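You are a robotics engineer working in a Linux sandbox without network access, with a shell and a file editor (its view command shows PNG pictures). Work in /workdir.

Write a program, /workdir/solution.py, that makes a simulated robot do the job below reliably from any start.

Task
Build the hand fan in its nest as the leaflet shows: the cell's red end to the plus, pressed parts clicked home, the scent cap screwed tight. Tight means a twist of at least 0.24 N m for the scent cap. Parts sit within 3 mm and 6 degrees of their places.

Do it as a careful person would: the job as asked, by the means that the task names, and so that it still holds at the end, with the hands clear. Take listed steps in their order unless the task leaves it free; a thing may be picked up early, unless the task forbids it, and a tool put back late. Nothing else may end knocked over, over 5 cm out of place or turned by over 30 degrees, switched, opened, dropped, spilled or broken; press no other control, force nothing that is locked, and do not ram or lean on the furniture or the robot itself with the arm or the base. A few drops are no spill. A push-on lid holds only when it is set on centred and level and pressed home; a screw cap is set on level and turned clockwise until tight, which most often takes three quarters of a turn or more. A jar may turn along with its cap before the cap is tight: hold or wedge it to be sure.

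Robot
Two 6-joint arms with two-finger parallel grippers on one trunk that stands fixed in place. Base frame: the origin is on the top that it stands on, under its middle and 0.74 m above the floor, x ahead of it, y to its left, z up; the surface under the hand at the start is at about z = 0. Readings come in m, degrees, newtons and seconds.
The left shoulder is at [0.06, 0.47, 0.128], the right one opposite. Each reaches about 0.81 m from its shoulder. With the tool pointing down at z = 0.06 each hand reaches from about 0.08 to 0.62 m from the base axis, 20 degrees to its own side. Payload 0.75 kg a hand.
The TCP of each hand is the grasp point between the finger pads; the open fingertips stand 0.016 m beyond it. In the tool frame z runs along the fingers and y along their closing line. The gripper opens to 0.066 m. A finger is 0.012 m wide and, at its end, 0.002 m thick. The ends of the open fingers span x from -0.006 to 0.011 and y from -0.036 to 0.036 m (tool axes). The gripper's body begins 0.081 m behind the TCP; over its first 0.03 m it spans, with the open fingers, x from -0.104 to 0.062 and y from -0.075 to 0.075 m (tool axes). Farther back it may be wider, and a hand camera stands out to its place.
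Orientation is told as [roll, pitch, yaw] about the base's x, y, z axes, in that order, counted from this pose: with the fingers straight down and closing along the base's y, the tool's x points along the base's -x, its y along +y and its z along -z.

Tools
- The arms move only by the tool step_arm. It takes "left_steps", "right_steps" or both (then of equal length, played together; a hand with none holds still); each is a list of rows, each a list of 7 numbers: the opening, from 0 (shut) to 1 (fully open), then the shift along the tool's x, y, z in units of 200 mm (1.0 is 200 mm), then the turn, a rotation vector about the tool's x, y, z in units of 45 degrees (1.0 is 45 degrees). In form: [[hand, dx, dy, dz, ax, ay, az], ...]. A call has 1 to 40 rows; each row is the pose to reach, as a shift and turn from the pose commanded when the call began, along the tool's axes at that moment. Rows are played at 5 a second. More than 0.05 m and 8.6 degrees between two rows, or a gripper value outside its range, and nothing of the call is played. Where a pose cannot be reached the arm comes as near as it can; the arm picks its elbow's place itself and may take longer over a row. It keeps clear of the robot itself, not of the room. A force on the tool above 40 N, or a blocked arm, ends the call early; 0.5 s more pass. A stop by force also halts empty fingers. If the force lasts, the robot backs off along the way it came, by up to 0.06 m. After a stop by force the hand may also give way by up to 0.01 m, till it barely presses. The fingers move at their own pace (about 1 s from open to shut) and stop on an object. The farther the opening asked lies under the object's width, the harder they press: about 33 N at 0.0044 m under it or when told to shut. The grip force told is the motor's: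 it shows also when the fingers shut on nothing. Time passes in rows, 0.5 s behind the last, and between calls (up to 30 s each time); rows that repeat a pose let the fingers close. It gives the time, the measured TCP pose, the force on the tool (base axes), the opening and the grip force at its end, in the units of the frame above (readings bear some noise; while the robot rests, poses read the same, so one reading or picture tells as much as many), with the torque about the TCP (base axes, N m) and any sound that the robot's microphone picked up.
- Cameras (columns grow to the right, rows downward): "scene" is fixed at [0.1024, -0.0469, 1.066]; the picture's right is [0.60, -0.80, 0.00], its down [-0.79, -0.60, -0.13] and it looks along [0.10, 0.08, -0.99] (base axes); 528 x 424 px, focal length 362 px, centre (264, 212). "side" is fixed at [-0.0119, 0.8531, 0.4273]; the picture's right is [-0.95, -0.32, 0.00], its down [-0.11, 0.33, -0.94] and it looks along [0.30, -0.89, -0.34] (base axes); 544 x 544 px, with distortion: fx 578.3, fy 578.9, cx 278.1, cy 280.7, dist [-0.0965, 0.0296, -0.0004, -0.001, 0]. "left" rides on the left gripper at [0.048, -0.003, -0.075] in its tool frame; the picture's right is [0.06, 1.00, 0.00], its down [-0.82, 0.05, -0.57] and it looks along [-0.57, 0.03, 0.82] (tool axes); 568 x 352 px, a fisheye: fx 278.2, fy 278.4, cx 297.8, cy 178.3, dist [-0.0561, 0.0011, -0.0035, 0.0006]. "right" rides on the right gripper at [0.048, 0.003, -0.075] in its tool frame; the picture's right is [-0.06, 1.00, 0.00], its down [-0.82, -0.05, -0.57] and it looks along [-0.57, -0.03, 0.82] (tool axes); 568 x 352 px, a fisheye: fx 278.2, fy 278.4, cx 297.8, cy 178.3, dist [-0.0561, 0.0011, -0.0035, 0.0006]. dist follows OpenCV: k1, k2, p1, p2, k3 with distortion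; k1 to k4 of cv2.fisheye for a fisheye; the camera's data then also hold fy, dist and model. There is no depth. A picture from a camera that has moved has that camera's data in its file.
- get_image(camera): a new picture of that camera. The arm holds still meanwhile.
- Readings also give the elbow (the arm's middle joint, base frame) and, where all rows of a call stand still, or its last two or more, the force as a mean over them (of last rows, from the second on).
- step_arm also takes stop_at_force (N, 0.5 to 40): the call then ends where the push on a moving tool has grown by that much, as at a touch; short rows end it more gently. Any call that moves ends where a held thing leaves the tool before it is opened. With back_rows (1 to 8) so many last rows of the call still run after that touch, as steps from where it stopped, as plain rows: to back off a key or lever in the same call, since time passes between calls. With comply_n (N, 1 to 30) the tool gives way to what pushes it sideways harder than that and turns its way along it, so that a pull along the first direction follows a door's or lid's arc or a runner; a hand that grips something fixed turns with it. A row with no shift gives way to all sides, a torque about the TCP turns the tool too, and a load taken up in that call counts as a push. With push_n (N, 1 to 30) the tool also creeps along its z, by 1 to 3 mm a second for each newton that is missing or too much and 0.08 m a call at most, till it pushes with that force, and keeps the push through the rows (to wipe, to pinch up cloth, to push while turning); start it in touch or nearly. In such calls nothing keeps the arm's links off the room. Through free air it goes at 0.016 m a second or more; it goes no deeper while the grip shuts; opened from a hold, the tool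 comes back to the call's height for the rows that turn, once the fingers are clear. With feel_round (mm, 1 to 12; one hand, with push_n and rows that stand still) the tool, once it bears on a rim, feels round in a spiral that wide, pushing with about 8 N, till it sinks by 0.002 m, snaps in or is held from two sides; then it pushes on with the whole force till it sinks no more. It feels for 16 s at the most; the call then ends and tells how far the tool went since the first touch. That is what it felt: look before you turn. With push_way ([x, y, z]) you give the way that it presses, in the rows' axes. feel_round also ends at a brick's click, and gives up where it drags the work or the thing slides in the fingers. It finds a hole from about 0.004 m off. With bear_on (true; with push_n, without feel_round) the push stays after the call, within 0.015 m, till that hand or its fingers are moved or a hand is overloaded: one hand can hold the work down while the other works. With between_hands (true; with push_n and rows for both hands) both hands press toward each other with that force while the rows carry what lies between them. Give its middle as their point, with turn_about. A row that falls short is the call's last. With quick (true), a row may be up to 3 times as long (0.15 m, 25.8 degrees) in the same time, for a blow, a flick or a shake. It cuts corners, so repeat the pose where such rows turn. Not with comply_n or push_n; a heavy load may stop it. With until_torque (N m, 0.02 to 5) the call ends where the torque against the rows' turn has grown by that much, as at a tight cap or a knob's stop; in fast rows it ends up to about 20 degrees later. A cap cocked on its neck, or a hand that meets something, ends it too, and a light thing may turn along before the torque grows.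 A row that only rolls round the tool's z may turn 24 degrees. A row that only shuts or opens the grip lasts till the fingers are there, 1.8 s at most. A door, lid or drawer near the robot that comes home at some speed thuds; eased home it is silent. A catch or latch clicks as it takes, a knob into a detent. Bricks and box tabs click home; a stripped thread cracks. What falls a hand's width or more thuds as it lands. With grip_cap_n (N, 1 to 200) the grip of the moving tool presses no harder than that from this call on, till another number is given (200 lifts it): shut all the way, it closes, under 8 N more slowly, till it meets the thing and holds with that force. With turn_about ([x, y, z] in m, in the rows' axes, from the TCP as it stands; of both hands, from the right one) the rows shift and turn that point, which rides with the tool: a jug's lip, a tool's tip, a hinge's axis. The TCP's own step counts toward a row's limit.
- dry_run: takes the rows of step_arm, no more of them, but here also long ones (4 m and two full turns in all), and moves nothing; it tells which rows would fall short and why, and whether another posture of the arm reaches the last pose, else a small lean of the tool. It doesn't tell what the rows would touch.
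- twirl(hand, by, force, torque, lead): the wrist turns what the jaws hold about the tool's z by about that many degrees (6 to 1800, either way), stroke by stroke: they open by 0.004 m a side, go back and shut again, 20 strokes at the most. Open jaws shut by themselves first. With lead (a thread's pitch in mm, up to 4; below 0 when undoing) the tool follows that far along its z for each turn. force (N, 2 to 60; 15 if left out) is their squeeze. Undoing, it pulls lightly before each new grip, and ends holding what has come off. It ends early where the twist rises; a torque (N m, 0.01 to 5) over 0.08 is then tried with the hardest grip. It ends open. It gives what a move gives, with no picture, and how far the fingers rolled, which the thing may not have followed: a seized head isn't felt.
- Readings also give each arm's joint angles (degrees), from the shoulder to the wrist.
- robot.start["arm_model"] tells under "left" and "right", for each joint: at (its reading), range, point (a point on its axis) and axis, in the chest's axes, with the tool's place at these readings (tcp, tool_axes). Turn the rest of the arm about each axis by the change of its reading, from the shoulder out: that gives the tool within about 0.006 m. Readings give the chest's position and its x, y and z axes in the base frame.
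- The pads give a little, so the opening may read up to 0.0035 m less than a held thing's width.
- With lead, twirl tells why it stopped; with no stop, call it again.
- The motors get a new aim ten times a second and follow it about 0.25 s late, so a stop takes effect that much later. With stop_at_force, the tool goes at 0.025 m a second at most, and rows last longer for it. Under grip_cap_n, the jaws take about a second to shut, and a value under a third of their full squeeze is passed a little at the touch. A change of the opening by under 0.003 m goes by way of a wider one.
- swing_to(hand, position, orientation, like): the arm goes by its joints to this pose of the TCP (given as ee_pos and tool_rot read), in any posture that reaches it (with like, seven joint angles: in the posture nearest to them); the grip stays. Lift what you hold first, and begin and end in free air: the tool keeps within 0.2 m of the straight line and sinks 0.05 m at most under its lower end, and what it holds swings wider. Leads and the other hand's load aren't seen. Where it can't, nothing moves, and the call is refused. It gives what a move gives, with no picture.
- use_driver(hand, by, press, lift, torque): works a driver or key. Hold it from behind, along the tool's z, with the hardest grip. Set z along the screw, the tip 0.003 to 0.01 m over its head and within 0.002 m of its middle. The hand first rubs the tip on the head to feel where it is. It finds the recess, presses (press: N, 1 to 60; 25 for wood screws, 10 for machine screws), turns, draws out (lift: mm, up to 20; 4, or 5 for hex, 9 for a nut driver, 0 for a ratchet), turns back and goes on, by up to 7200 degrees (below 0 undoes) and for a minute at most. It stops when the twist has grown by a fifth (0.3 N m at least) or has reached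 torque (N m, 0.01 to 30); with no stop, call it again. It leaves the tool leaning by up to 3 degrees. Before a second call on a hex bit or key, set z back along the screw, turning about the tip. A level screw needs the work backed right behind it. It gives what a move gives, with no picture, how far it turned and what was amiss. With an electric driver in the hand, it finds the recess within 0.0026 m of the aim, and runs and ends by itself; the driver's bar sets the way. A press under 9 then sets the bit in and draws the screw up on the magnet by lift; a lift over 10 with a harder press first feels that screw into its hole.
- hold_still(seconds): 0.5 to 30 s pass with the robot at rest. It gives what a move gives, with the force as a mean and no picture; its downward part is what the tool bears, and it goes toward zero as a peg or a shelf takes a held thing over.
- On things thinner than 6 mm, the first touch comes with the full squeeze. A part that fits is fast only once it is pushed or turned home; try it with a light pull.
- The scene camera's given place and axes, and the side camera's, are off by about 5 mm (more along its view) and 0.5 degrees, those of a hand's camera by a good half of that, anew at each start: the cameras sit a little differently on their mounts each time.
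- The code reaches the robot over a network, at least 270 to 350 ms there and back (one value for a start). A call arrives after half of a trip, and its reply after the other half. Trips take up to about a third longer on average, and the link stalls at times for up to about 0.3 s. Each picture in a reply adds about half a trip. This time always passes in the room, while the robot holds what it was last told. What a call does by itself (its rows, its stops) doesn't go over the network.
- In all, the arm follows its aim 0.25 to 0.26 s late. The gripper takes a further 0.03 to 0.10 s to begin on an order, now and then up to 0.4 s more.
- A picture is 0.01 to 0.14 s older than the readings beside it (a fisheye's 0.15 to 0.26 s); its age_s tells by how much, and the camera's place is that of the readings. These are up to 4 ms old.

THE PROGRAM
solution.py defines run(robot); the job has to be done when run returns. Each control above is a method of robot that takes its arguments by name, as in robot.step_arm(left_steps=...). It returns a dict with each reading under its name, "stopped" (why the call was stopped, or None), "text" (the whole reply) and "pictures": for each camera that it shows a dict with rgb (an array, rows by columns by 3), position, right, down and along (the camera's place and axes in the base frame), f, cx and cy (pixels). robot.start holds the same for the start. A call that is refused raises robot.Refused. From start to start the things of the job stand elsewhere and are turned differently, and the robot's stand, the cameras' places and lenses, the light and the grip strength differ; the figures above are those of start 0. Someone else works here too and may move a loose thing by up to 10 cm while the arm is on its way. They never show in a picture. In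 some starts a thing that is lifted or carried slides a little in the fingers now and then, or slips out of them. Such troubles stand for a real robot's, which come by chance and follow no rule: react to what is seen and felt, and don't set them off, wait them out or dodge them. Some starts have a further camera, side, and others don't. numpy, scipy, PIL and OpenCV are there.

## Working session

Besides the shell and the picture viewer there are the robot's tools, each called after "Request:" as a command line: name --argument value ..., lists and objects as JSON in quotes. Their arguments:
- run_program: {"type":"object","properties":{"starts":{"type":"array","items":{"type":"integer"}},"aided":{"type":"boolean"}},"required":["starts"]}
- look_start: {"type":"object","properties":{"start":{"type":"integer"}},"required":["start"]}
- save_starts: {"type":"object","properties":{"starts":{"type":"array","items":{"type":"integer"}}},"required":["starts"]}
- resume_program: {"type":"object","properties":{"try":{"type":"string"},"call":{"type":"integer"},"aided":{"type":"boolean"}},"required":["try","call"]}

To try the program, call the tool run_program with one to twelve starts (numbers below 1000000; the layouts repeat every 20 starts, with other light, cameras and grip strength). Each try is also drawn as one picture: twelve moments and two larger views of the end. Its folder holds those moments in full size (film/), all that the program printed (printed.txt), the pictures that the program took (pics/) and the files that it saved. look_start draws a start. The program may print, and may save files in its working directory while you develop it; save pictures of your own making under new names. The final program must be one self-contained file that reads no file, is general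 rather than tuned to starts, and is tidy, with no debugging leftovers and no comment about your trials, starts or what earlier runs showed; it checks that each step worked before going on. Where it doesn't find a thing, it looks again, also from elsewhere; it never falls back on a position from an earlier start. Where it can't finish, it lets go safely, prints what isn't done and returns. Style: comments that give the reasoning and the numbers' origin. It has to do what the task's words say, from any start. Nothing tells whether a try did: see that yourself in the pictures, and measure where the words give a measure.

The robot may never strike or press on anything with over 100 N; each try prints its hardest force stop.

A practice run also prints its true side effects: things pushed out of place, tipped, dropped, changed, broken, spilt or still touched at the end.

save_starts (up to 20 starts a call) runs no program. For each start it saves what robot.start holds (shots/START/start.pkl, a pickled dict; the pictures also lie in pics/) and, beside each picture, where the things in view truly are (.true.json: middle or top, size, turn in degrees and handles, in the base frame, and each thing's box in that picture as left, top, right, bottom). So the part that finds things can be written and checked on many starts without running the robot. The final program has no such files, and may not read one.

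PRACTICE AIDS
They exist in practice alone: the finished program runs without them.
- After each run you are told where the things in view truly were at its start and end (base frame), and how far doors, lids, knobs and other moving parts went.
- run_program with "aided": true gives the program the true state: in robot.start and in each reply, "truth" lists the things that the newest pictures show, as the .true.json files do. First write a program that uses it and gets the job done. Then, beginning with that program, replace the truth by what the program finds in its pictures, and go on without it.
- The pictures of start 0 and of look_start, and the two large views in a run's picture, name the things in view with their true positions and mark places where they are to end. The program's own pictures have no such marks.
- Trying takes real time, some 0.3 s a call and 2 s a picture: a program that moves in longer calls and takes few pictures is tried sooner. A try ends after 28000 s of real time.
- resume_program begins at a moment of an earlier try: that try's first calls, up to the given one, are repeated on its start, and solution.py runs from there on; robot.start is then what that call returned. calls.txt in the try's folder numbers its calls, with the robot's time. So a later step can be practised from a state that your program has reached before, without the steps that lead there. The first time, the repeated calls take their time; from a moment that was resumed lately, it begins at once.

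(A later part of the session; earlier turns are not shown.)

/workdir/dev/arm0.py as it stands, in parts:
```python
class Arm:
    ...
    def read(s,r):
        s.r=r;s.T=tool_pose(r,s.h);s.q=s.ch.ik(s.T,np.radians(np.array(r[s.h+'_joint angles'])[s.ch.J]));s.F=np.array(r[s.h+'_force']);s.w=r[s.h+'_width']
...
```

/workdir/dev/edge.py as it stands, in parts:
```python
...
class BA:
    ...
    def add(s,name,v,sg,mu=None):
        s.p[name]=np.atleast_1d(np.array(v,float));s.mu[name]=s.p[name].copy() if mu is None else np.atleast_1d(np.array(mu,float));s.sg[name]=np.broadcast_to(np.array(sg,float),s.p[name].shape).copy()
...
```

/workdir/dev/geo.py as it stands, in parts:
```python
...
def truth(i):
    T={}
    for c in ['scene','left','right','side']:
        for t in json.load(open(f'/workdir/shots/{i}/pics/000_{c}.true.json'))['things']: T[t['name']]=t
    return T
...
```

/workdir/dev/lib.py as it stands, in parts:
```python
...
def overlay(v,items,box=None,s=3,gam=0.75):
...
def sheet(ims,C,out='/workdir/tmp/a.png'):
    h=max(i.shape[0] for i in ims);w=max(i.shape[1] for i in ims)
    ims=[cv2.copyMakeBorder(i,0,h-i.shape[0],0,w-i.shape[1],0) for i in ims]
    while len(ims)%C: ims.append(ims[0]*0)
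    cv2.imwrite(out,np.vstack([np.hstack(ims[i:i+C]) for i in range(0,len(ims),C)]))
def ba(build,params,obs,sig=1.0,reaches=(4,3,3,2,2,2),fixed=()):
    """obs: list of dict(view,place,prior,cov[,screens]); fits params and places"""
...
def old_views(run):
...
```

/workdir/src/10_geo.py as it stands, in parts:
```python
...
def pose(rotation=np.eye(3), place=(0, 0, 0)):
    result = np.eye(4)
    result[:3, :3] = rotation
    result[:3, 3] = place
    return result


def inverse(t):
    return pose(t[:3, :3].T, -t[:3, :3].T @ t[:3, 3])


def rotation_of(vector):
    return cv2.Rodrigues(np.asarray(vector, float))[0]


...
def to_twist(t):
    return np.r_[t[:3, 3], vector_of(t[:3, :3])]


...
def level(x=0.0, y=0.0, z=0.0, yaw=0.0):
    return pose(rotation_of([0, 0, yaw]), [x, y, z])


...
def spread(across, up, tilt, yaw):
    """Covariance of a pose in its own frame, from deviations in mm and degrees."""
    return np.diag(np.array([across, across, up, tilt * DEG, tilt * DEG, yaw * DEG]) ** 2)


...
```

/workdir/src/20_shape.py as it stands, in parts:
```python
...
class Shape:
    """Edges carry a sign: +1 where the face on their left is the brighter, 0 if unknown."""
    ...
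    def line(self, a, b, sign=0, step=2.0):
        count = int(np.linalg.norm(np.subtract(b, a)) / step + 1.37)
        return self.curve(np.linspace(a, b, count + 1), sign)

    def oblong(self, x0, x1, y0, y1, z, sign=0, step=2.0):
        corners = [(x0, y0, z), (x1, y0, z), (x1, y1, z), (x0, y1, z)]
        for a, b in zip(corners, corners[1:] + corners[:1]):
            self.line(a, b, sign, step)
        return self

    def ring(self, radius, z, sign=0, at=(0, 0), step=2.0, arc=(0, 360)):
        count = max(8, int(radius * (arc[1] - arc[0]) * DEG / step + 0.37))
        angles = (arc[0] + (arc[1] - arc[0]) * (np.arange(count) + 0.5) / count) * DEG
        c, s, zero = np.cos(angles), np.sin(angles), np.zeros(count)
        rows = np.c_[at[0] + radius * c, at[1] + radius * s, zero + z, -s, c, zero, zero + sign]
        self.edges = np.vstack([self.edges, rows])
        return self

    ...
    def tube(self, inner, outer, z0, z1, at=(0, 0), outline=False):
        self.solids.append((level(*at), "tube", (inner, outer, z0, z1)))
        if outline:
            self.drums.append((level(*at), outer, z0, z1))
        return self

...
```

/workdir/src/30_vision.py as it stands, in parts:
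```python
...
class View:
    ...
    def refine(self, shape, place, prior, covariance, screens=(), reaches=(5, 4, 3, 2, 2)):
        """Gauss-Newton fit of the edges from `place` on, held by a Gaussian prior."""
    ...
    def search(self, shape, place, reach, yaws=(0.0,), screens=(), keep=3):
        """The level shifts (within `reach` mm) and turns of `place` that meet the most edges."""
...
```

View /workdir/tmp/a.png

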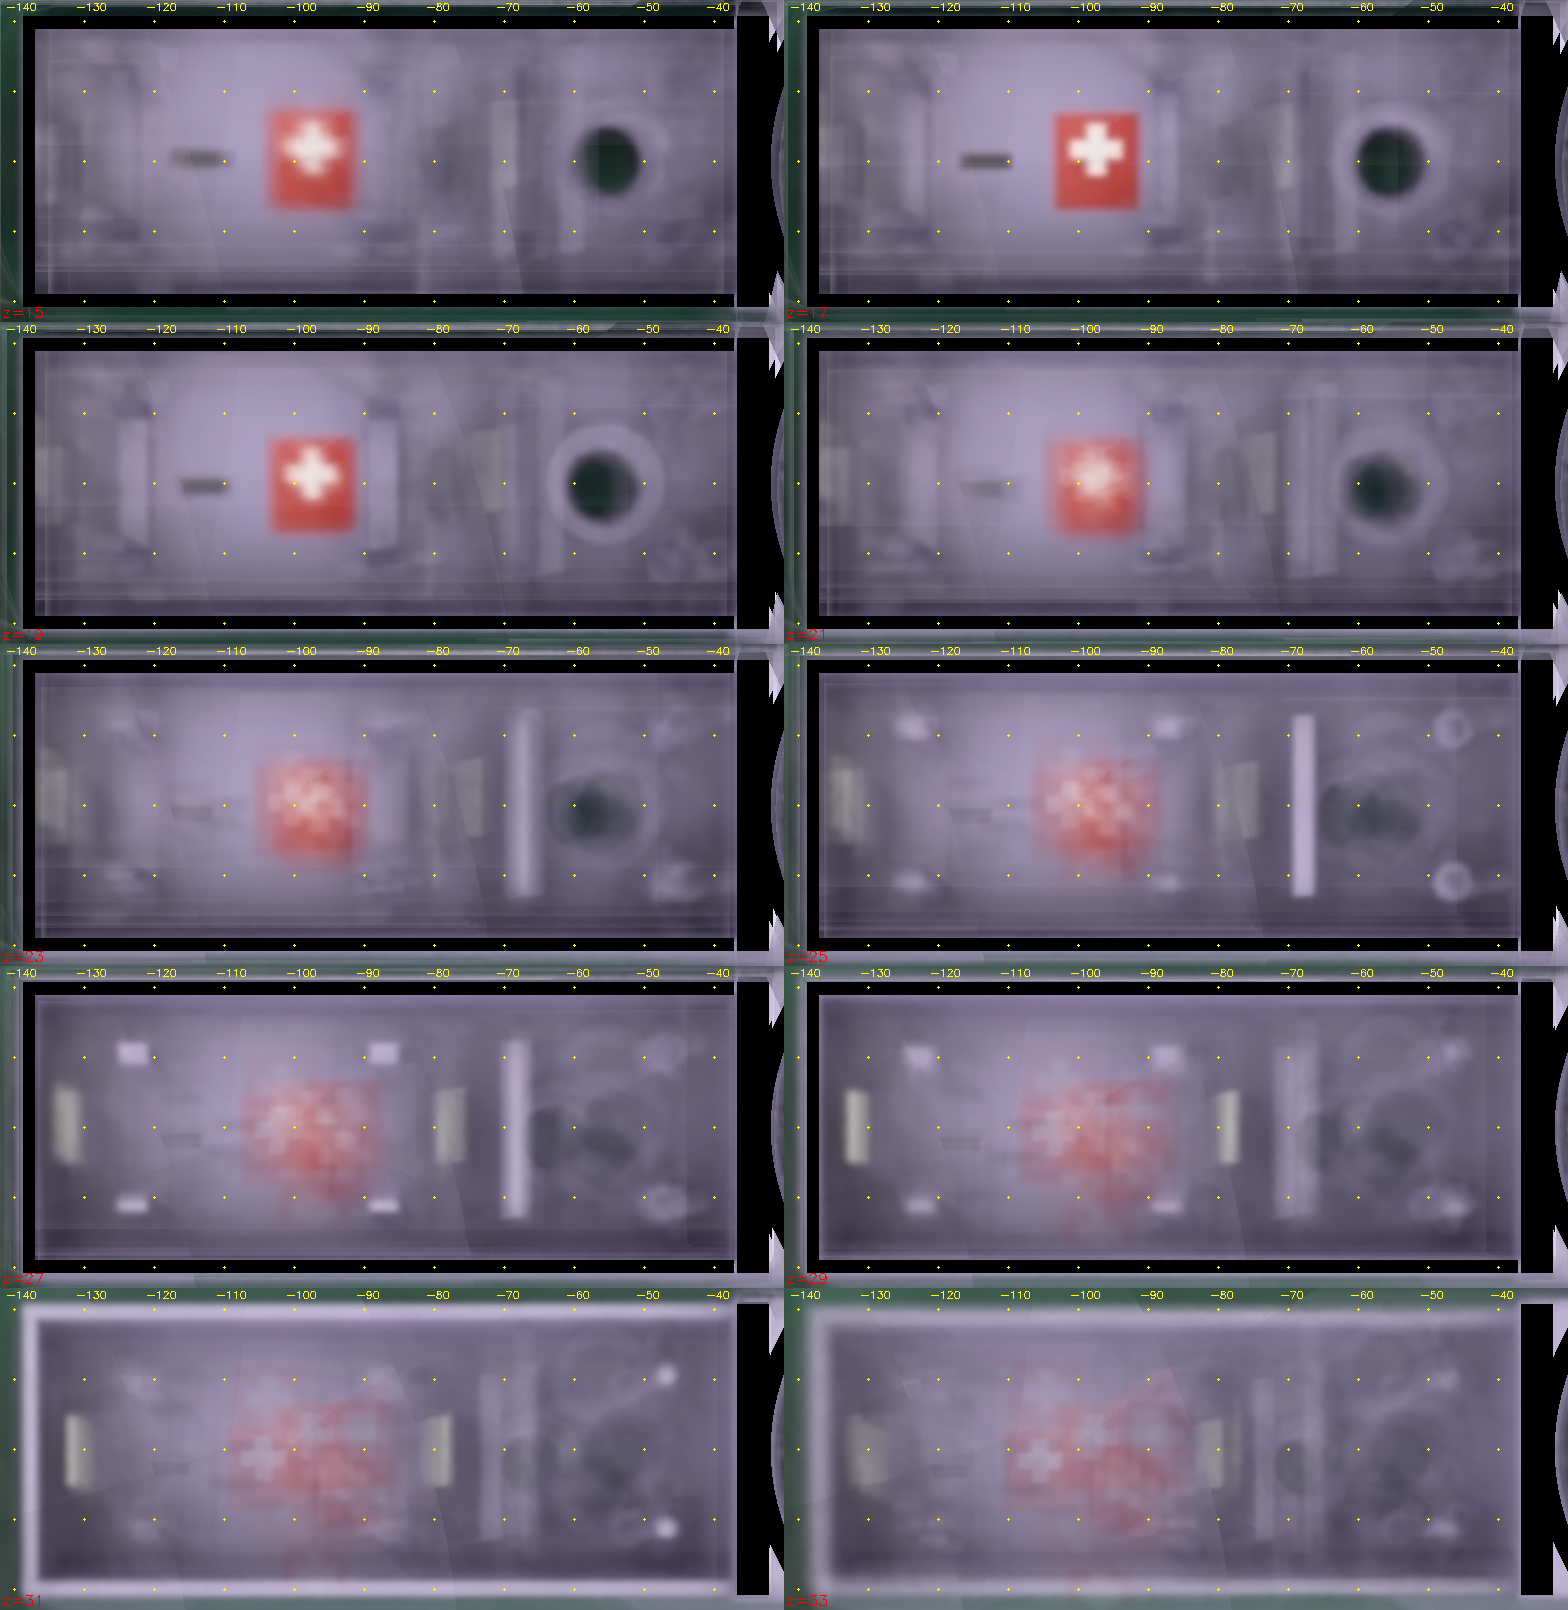

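View /workdir/tmp/b.png

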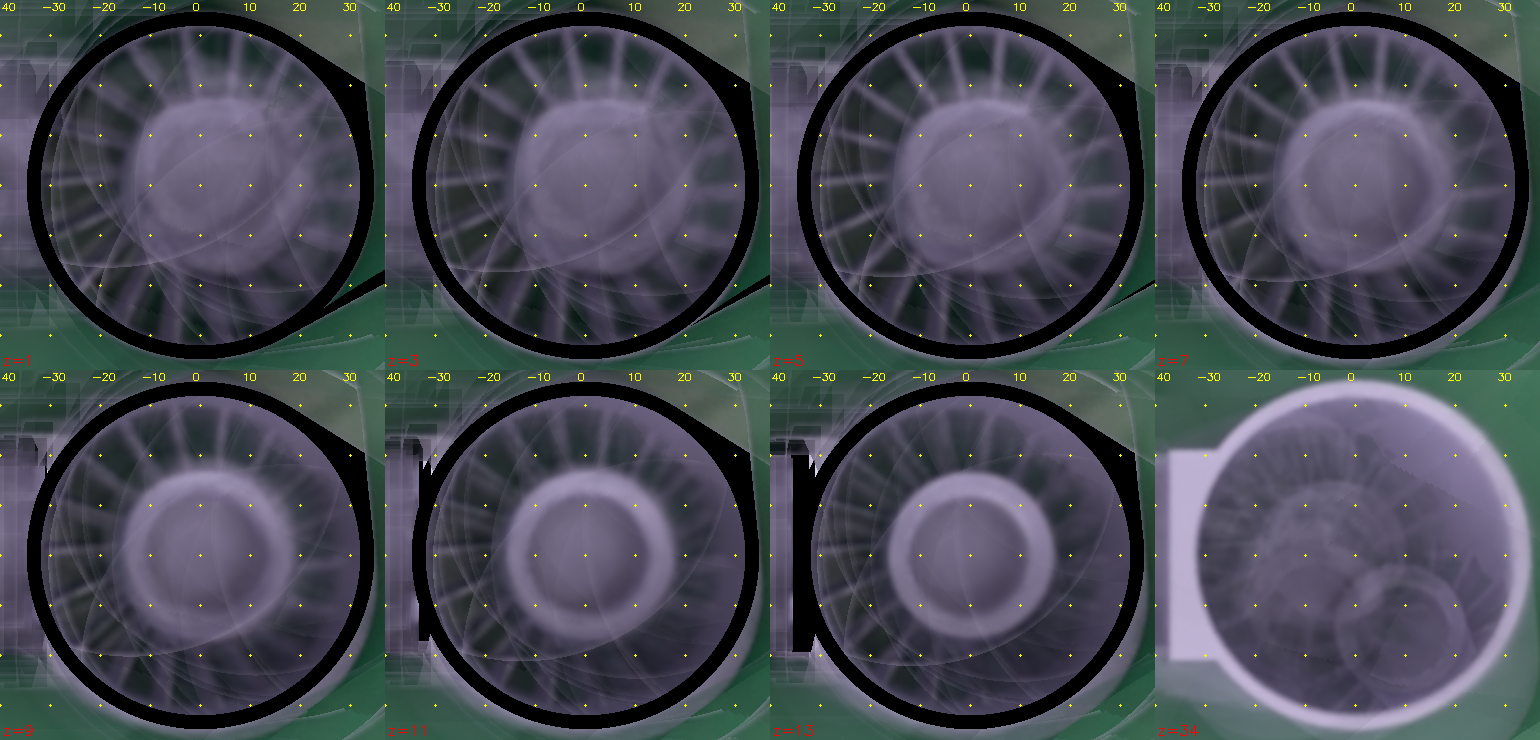

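```bash
cd /workdir; sed -i '1i import os;os.environ["OMP_NUM_THREADS"]=os.environ["OPENBLAS_NUM_THREADS"]="1"' dev/lib.py; cat > tmp/fit_shell2.py <<'E'
exec(open('dev/lib.py').read())
V=old_views('004_start0');W=old_views('007_start9');vp=list(zip(V[:4]+W[8:24],pickle.load(open('tmp/shellposes.pkl','rb'))))
P=dict(ro=35,ri=31.72,hz=34,x0=-139,wo=21,wi=18.7,z=30.4,xe=-136.8,xn=-37.2,so=16.5,si=12.3,sz=13,kx=-55.5,ko=8.3,ki=5.5,kz=19,kr=5.2,kb=15,r0=-69.5,r1=-66.5,ry=13,rz=25,px=-46.8,py=11,pr=2.7,pz=25,tr=1.4,tz=31,l0=-103.2,l1=-91.3,ly=7,fz=17,c0=-133.5,c1=-131,c2=-80,c3=-77.5,cy=5.2,cz=29.5,a0=-125.2,a1=-121,a2=-89.3,a3=-85,ay0=9.5,ay1=12.3,az=27,bz=14,hb=0.)
def shell(ro,ri,hz,x0,wo,wi,z,xe,xn,so,si,sz,kx,ko,ki,kz,kr,kb,r0,r1,ry,rz,px,py,pr,pz,tr,tz,l0,l1,ly,fz,c0,c1,c2,c3,cy,cz,a0,a1,a2,a3,ay0,ay1,az,bz,hb):
    s=Shape().ring(ro,hz,1,arc=(-140,140)).ring(ri,hz,-1).tube(ri,ro,0,hz,outline=True).ring(ro,hb)
    for m in(1,-1):
        s.line((-40,m*wo,z),(x0,m*wo,z),m).line((-40,m*wi,z),(xe,m*wi,z),-m).box(x0,xn,m*wi,m*wo,14,z).line((-40,m*wo,bz),(x0,m*wo,bz))
        s.ring(pr,pz,1,at=(px,m*py),step=1).ring(tr,tz,1,at=(px,m*py),step=1).tube(0,tr,pz,tz,at=(px,m*py))
        for a,b in((a0,a1),(a2,a3)): s.oblong(a,b,*sorted((m*ay0,m*ay1)),az,1,1)
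    s.line((x0,wo,z),(x0,-wo,z),1).line((xe,wi,z),(xe,-wi,z),-1).line((xn,wo,hz),(xn,-wo,hz),1)
    s.box(x0,xe,-wo,wo,14,z).box(xn,-32,-wo,wo,14,hz).box(x0,xn,-wo,wo,14,16.9)
    s.ring(so,sz,1).ring(si,sz,-1).ring(ko,kz,1,at=(kx,0),step=1).ring(ki,kz,-1,at=(kx,0),step=1)
    s.oblong(r0,r1,-ry,ry,rz,1,1).box(r0,r1,-ry,ry,fz,rz).oblong(l0,l1,-ly,ly,fz,0,1)
    for a,b in((c0,c1),(c2,c3)): s.oblong(a,b,-cy,cy,cz,0,1).box(a,b,-cy,cy,fz,cz)
    return s
obs=[dict(view=v,place=p,prior=p,cov=spread(20,20,10,10)) for v,p in vp]
p=ba(shell,P,obs,1,(3,3,2,2,2),fixed=('ro','hz'))
sheet([overlay(o['view'],[(shell(**p),o['place'])],s=800) for o in [obs[i] for i in (2,7,9,14)]],2)
E
time python3 tmp/fit_shell2.py
```

```text
med 0.189 support [0.94 0.94 0.89 0.9  0.81 0.89 0.86 0.85 0.83 0.8  0.91 0.91 0.9  0.86 0.87 0.97 0.86 0.88 0.88 0.87]
ro=35.00, ri=31.84, hz=34.00, x0=-139.43, wo=21.05, wi=18.76, z=30.24, xe=-137.17, xn=-37.35, so=16.61, si=11.83, sz=13.01, kx=-55.74, ko=8.54, ki=5.03, kz=17.87, kr=5.20, kb=15.00, r0=-69.67, r1=-66.62, ry=12.92, rz=25.08, px=-46.80, py=10.95, pr=2.78, pz=25.07, tr=1.39, tz=30.38, l0=-103.66, l1=-91.74, ly=6.85, fz=16.91, c0=-133.26, c1=-131.46, c2=-80.59, c3=-77.74, cy=5.11, cz=29.59, a0=-125.49, a1=-121.29, a2=-89.64, a3=-85.45, ay0=9.63, ay1=12.10, az=27.13, bz=17.95, hb=1.42
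sd>0.15: {'kr': np.float64(1.0), 'kb': np.float64(1.0)}
real	0m13.016s
user	0m11.668s
sys	0m1.368s
```

View /workdir/tmp/a.png

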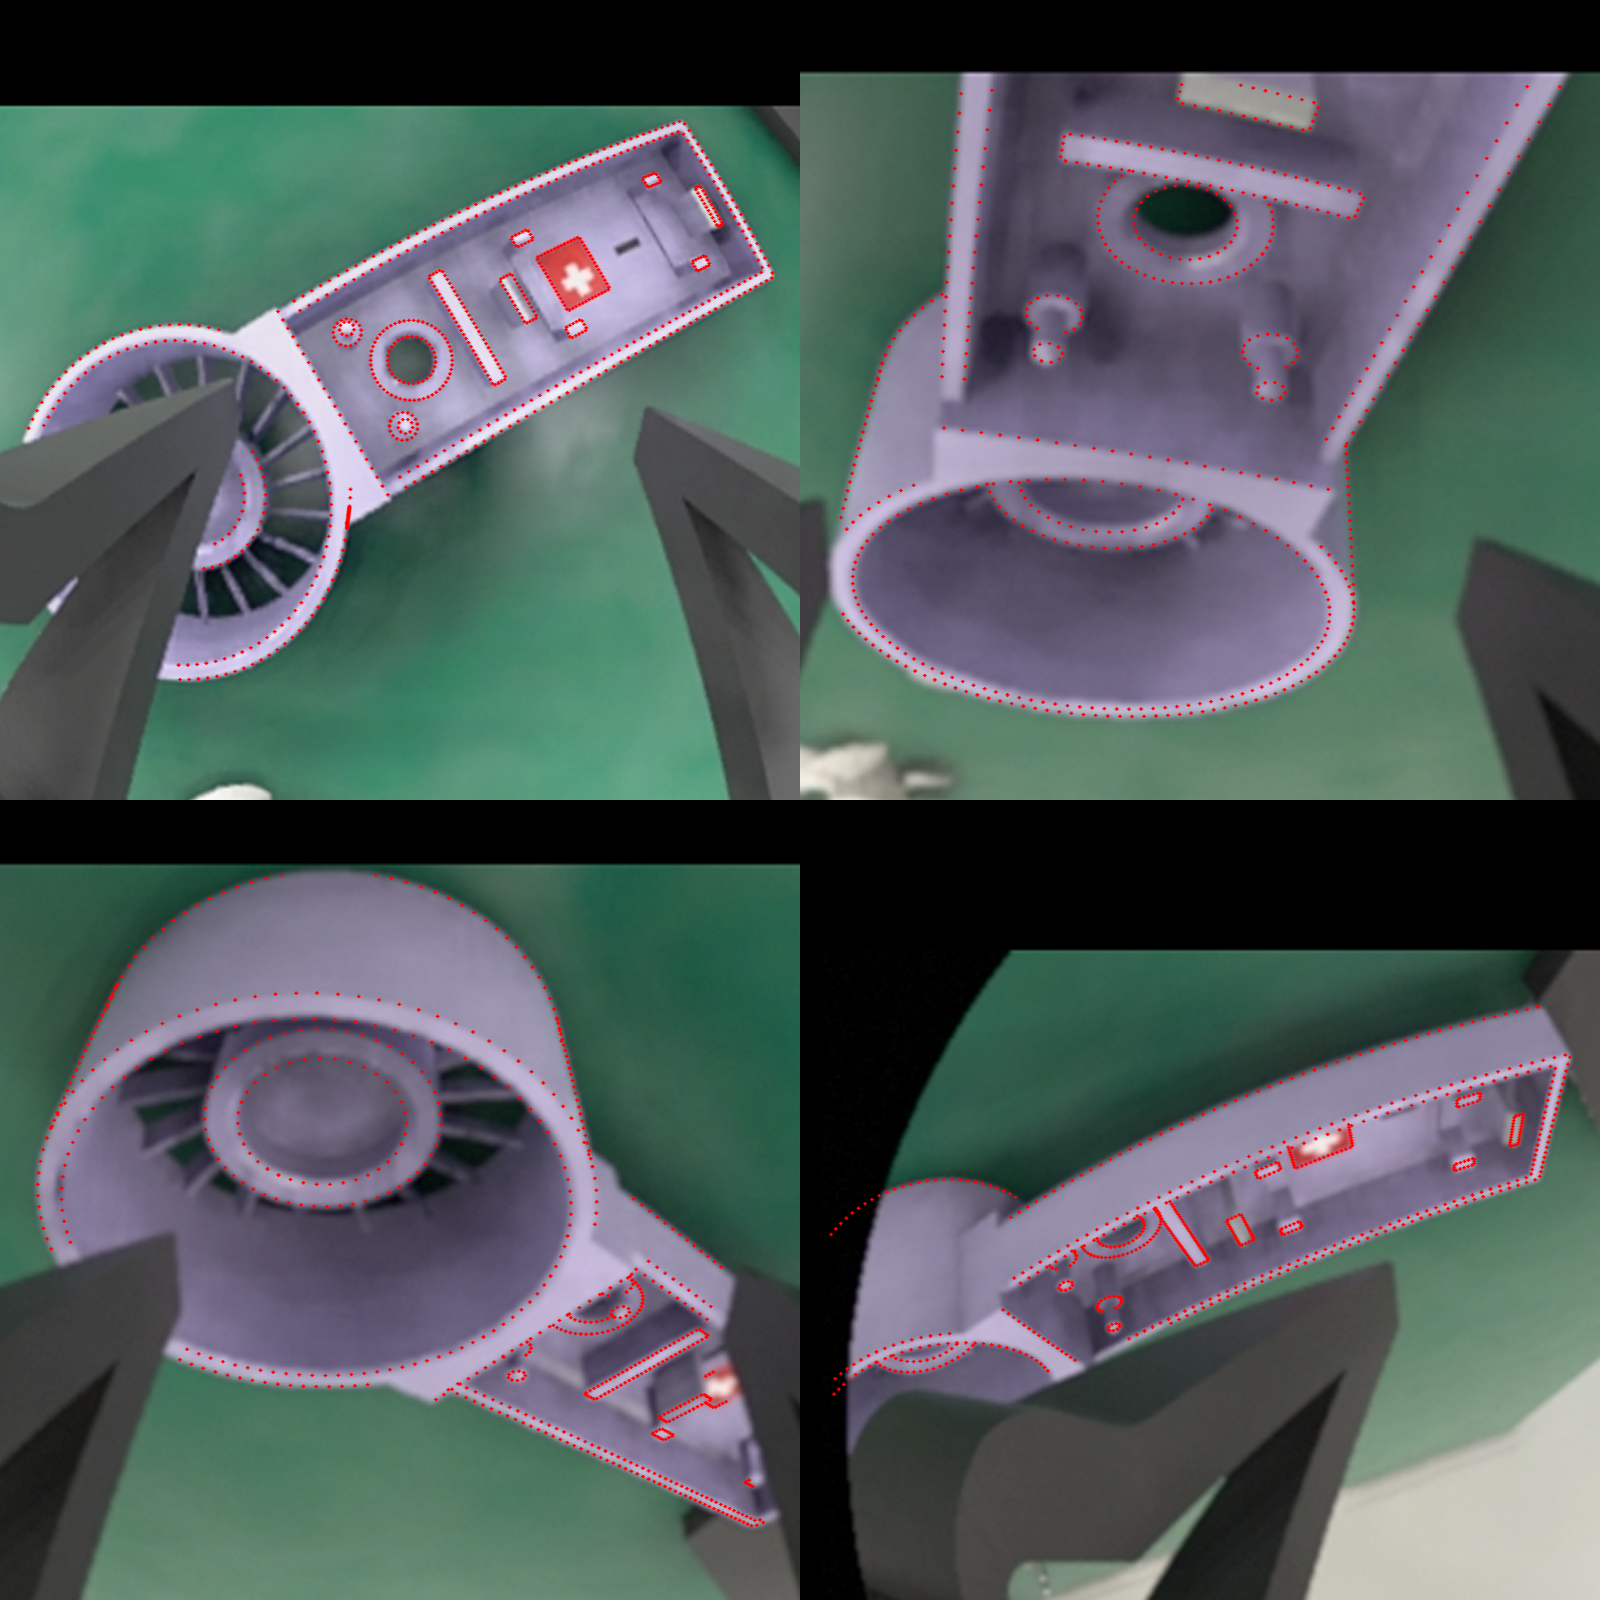

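```bash
cd /workdir; cat > tmp/parts0.py <<'E'
exec(open('dev/lib.py').read())
V=old_views('004_start0');W=old_views('007_start9');TR={0:oldgeo.truth(0),9:oldgeo.truth(9)}
def views(name):
    out=[(v,TR[0][name]) for v in V if v.name==name]+[(v,TR[9][name]) for v in W[48:] if v.name==name]
    return out
def start(name,sh,dyaw=0,yaws=(0,),pre=np.eye(4),reach=16,minsup=0.45):
    obs=[]
    for v,t in views(name):
        T=level(t['centre'][0]*1000,t['centre'][1]*1000,0,(t['yaw']+dyaw)*DEG)@pre;pr=inverse(v.camera)@T;cov=spread(12,6,1.5,4)
        fits=[v.refine(sh,p,p,cov,reaches=(6,5,4,3,2)) for dz in(-5,0,5) for p in v.search(sh,pr@level(0,0,dz),reach,np.array(yaws)*DEG,keep=2)]
        if not fits: continue
        f=max(fits,key=lambda f:f.support);print(name,round(f.support,2),f.count,to_twist(inverse(pr)@f.place)*[1,1,1,57,57,57])
        if f.support>minsup: obs.append(dict(view=v,place=f.place,prior=pr,cov=spread(12,6,1.5,10)))
    return obs
E
cat > tmp/p1.py <<'E'
exec(open('tmp/parts0.py').read())
ims=[]
def go(name,b,P,fixed,n=4,**k):
    obs=start(name,b(**P),**k);p=ba(b,P,obs,1.5,(5,4,3,3,2,2),fixed=fixed)
    ims.extend(overlay(o['view'],[(b(**p),o['place'])],s=390) for o in (obs[:4] if n==4 else [obs[i] for i in n]));return obs,p
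def motor(r,z,br,bz,sr,h,z0): return Shape().ring(r,z,step=1).ring(r,z0).tube(0,r,0,z,outline=True).ring(br,bz,step=1).tube(0,br,z,bz).tube(0,sr,bz,h,outline=True).ring(sr,h,step=1)
go('motor',motor,dict(r=12,z=15,br=3.2,bz=16,sr=1.3,h=27,z0=0),('r','z0'))
def key(r,z1,sr,h): return Shape().ring(r,h,1,step=1).ring(r,z1,step=1).tube(0,r,z1,h,outline=True).tube(0,sr,0,z1,outline=True).ring(sr,0,step=1)
go('power key',key,dict(r=7.5,z1=8,sr=5,h=13),('r','h'))
def disc(r,h,rt,z0): return Shape().ring(rt,h,1,step=1).ring(r,z0,step=1).tube(0,r,0,h,outline=True)
go('speed wheel',disc,dict(r=9,h=11,rt=8.7,z0=0),('r','h'))
go('scent pad',disc,dict(r=8.5,h=10,rt=8.3,z0=0),('r','h'))
sheet(ims,4);ims=[]
def cap(r,h,rt,z0): return Shape().ring(rt,h,step=1).ring(r,z0).tube(0,r,0,h,outline=True)
go('scent cap',cap,dict(r=15,h=13,rt=14.7,z0=0),('r','h'))
def grille(ro,ri,z,z0,hr,hz,no,ni,h): return Shape().ring(ro,z,1).ring(ri,z,-1).ring(ro,z0).tube(ri,ro,z0,z,outline=True).ring(hr,hz,1).tube(0,hr,z-3,hz,outline=True).ring(no,h,1).ring(ni,h,-1).tube(ni,no,hz,h)
go('back grille',grille,dict(ro=35,ri=30,z=14,z0=4,hr=15,hz=23,no=11.5,ni=9,h=29),('ro','h'),n=(0,3,4,9))
def board(x0,x1,y,z,bx,b,bz,cr,cz,sr,h,hx,hy,hs):
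    s=Shape().oblong(x0,x1,-y,y,z,0,1).box(x0,x1,-y,y,0,z).oblong(bx-b,bx+b,-b,b,bz,0,1).box(bx-b,bx+b,-b,b,z,bz).tube(0,cr,bz,cz,(bx,0),True).tube(0,sr,cz,h,(bx,0),True).ring(sr,h,at=(bx,0),step=1).ring(cr,cz,at=(bx,0),step=1)
    for m in(1,-1): s.oblong(hx-hs,hx+hs,m*hy-hs,m*hy+hs,z,-1,1)
    return s
go('speed board',board,dict(x0=-14,x1=14,y=15,z=2,bx=0,b=6,bz=11,cr=3.6,cz=18,sr=3,h=27,hx=10,hy=11,hs=1.7),('y','h'),dyaw=90,yaws=(-3,0,3,177,180,183))
def cell(r,x0,x1,xr):
    c=Shape().tube(0,r,x0,x1,outline=True).ring(r,x0,step=1).ring(r,x1,step=1).ring(r,xr,step=1)
    return Shape().add(c,pose(rotation_of([0,np.pi/2,0]),[0,0,9]))
go('short cell',cell,dict(r=9,x0=-25,x1=24.5,xr=17),('x0','r'),dyaw=90,yaws=(-3,0,3,177,180,183))
sheet(ims,4,'tmp/b.png')
E
time python3 tmp/p1.py
```

```text
motor 0.79 157 [ 0.1  -2.24 -0.86  0.29 -0.26 -0.15]
motor 0.81 156 [ 0.44 -2.03 -1.19 -0.53 -1.95 -0.32]
motor 0.92 146 [ 0.56 -2.15 -2.43  0.64 -0.41  3.69]
motor 0.78 158 [ 0.78  1.22  1.02 -0.07 -2.07  0.02]
med 0.181 support [0.82 0.86 0.98 0.82]
r=12.00, z=14.73, br=3.60, bz=15.91, sr=1.23, h=25.91, z0=0.00
sd>0.15: {'z': np.float64(0.34), 'bz': np.float64(0.38), 'h': np.float64(0.45)}
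power key 0.94 86 [ 2.93 -3.14 -1.23  0.37 -0.29 -0.  ]
power key 0.84 89 [ 2.16 -3.52 -2.51  0.45  0.15 -0.06]
power key 1.0 78 [ 1.9  -2.14 -6.14  0.14 -0.24 -0.03]
power key 0.67 104 [ 4.16 -2.61  1.3  -0.74  1.37 -0.14]
med 0.165 support [0.93 0.86 1.   0.76]
r=7.50, z1=7.09, sr=4.54, h=13.00
sd>0.15: {'z1': np.float64(0.3), 'sr': np.float64(0.24)}
speed wheel 0.92 100 [-2.   -1.89  0.37  2.53  2.31  0.09]
speed wheel 0.85 100 [-1.78 -0.98  0.41 -0.34  2.91  0.08]
speed wheel 0.99 89 [-0.52 -0.24  1.91 -0.54 -0.81  0.66]
speed wheel 0.77 102 [-1.18  0.32  0.69 -0.1   2.73 -0.02]
speed wheel 0.94 67 [-2.09 -0.15  1.3   0.46  0.19  7.23]
speed wheel 0.76 99 [-2.59 -1.56  4.63 -1.7  -1.12 -0.62]
speed wheel 0.75 101 [-0.83 -0.59 -1.9  -1.84  1.03 -0.29]
med 0.22 support [0.96 0.94 1.   0.98 0.94 0.79 0.58]
r=9.00, h=11.00, rt=9.03, z0=1.62
sd>0.15: {'z0': np.float64(0.25)}
scent pad 0.92 96 [-2.51 -3.63 -2.53  1.22  2.6   0.12]
scent pad 0.96 96 [-2.31 -3.85 -2.02 -1.06  3.42 -0.04]
scent pad 1.0 88 [-1.3  -3.82 -2.9  -0.9  -1.77  2.15]
scent pad 0.7 97 [-4.42 -5.44 -1.28 -0.27  0.5  -0.03]
scent pad 0.82 94 [-2.11 -3.76  2.16 -1.63  1.79  0.34]
scent pad 0.85 97 [ 2.   -3.96 -0.4  -2.09 -1.27  0.03]
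scent pad 1.0 86 [-1.82 -2.36  2.14 -0.52  0.26  2.14]
scent pad 0.82 95 [-0.32 -3.33 -0.67  0.16 -1.27  0.15]
scent pad 0.76 97 [ 0.28 -1.93 -1.9  -0.21 -1.83 -0.02]
scent pad 0.92 97 [-1.25 -2.3  -1.86  1.42 -0.21  0.05]
med 0.121 support [0.93 0.97 1.   0.94 0.87 0.99 1.   0.87 0.97 0.92]
r=8.50, h=10.00, rt=8.53, z0=1.56
sd>0.15: {'z0': np.float64(0.15)}
scent cap 0.83 133 [ 3.55  0.62  0.2  -0.99  0.09  0.5 ]
scent cap 0.78 133 [ 2.93 -0.15 -1.47 -1.54 -2.15  0.56]
scent cap 0.84 100 [ 1.94 -0.58 -3.89 -0.33 -0.16  3.71]
scent cap 0.76 136 [ 1.32  2.    2.85 -2.52  0.09 -0.58]
scent cap 0.09 136 [ 16.66 -16.5    5.46   0.04  -0.    -0.  ]
scent cap 0.0 104 [-13.52   2.25  -5.     0.     0.     0.  ]
scent cap 0.03 136 [ 17.34 -15.52  -4.86  -0.01  -0.    -0.  ]
scent cap 0.0 101 [-5.59 15.38 -5.    0.    0.    0.  ]
scent cap 0.03 119 [-22.7    7.77   5.97   0.02  -0.01  -0.  ]
med 0.316 support [0.9  0.87 0.81 0.75]
r=15.00, h=13.00, rt=15.03, z0=1.95
sd>0.15: {'z0': np.float64(0.72)}
back grille 0.85 369 [-1.69  1.32  1.99  2.19 -0.4  -0.08]
back grille 0.88 381 [-1.5   1.83  1.87  2.28  0.35  0.58]
back grille 0.94 297 [-2.27  2.78 -0.56  1.93 -0.44 -0.48]
back grille 0.79 352 [ 3.82  1.45  3.93  1.94 -0.87  0.56]
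back grille 0.79 382 [-0.97 -1.74  3.1   0.36  0.32 -0.04]
back grille 0.79 377 [-0.71 -1.1   2.82  0.18  0.8  -0.03]
back grille 0.93 325 [-3.13  0.53  2.07 -0.8   0.26 -4.46]
back grille 0.92 362 [-3.56 -0.51  2.04 -1.23 -0.05  1.26]
back grille 0.83 383 [-3.48  0.1   1.17 -0.42  0.26  0.13]
back grille 0.82 383 [-3.66  0.16  1.39 -0.18 -0.03  0.15]
med 0.127 support [0.86 0.88 0.98 0.91 0.93 0.92 0.97 0.92 0.89 0.93]
ro=35.00, ri=29.92, z=16.12, z0=6.14, hr=15.05, hz=24.59, no=11.50, ni=9.37, h=29.00
sd>0.15: {}
speed board 0.74 257 [ 3.17 -2.32  0.21 -0.36 -1.21 -0.77]
speed board 0.81 248 [ 1.78 -2.04  0.89 -1.   -0.84 -0.95]
speed board 0.81 267 [ 3.69 -0.1   2.1  -0.48 -1.33 -0.8 ]
speed board 0.69 246 [  -0.3    -1.28   -0.15    1.22    2.84 -178.35]
med 0.199 support [0.92 0.9  0.93 0.41]
x0=-13.64, x1=14.30, y=15.00, z=2.80, bx=0.22, b=6.38, bz=11.72, cr=3.70, cz=19.86, sr=2.72, h=27.00, hx=9.22, hy=10.95, hs=1.81
sd>0.15: {'x0': np.float64(0.75), 'x1': np.float64(0.75), 'z': np.float64(0.44), 'bx': np.float64(0.75), 'bz': np.float64(0.29), 'cz': np.float64(0.23), 'hx': np.float64(0.75)}
short cell 0.8 186 [-0.72 -2.32 -1.1  -0.01 -0.32 -0.51]
short cell 0.78 184 [-0.89 -2.32 -1.16  0.03 -0.33 -0.26]
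short cell 0.86 162 [ 0.75 -2.98 -0.37  0.02 -2.1  -0.23]
short cell 0.79 186 [-2.5   1.2   2.13  0.08  0.63 -0.32]
short cell 0.84 186 [-2.08 -0.72  2.09  0.1  -2.62 -0.2 ]
short cell 0.89 186 [-1.16 -0.49  2.02  0.23 -1.6   2.05]
short cell 0.8 161 [-0.92  1.31 -1.46  0.02 -0.71  1.67]
short cell 0.77 162 [-1.8   0.96  0.32  0.01 -0.21  1.97]
short cell 0.76 186 [-3.85  2.21  2.69 -0.02 -1.09  2.2 ]
med 0.168 support [0.91 0.9  0.94 0.8  0.83 0.88 0.92 0.91 0.85]
r=9.00, x0=-25.00, x1=23.30, xr=15.26
sd>0.15: {}
real	0m36.946s
user	0m35.676s
sys	0m1.454s
```

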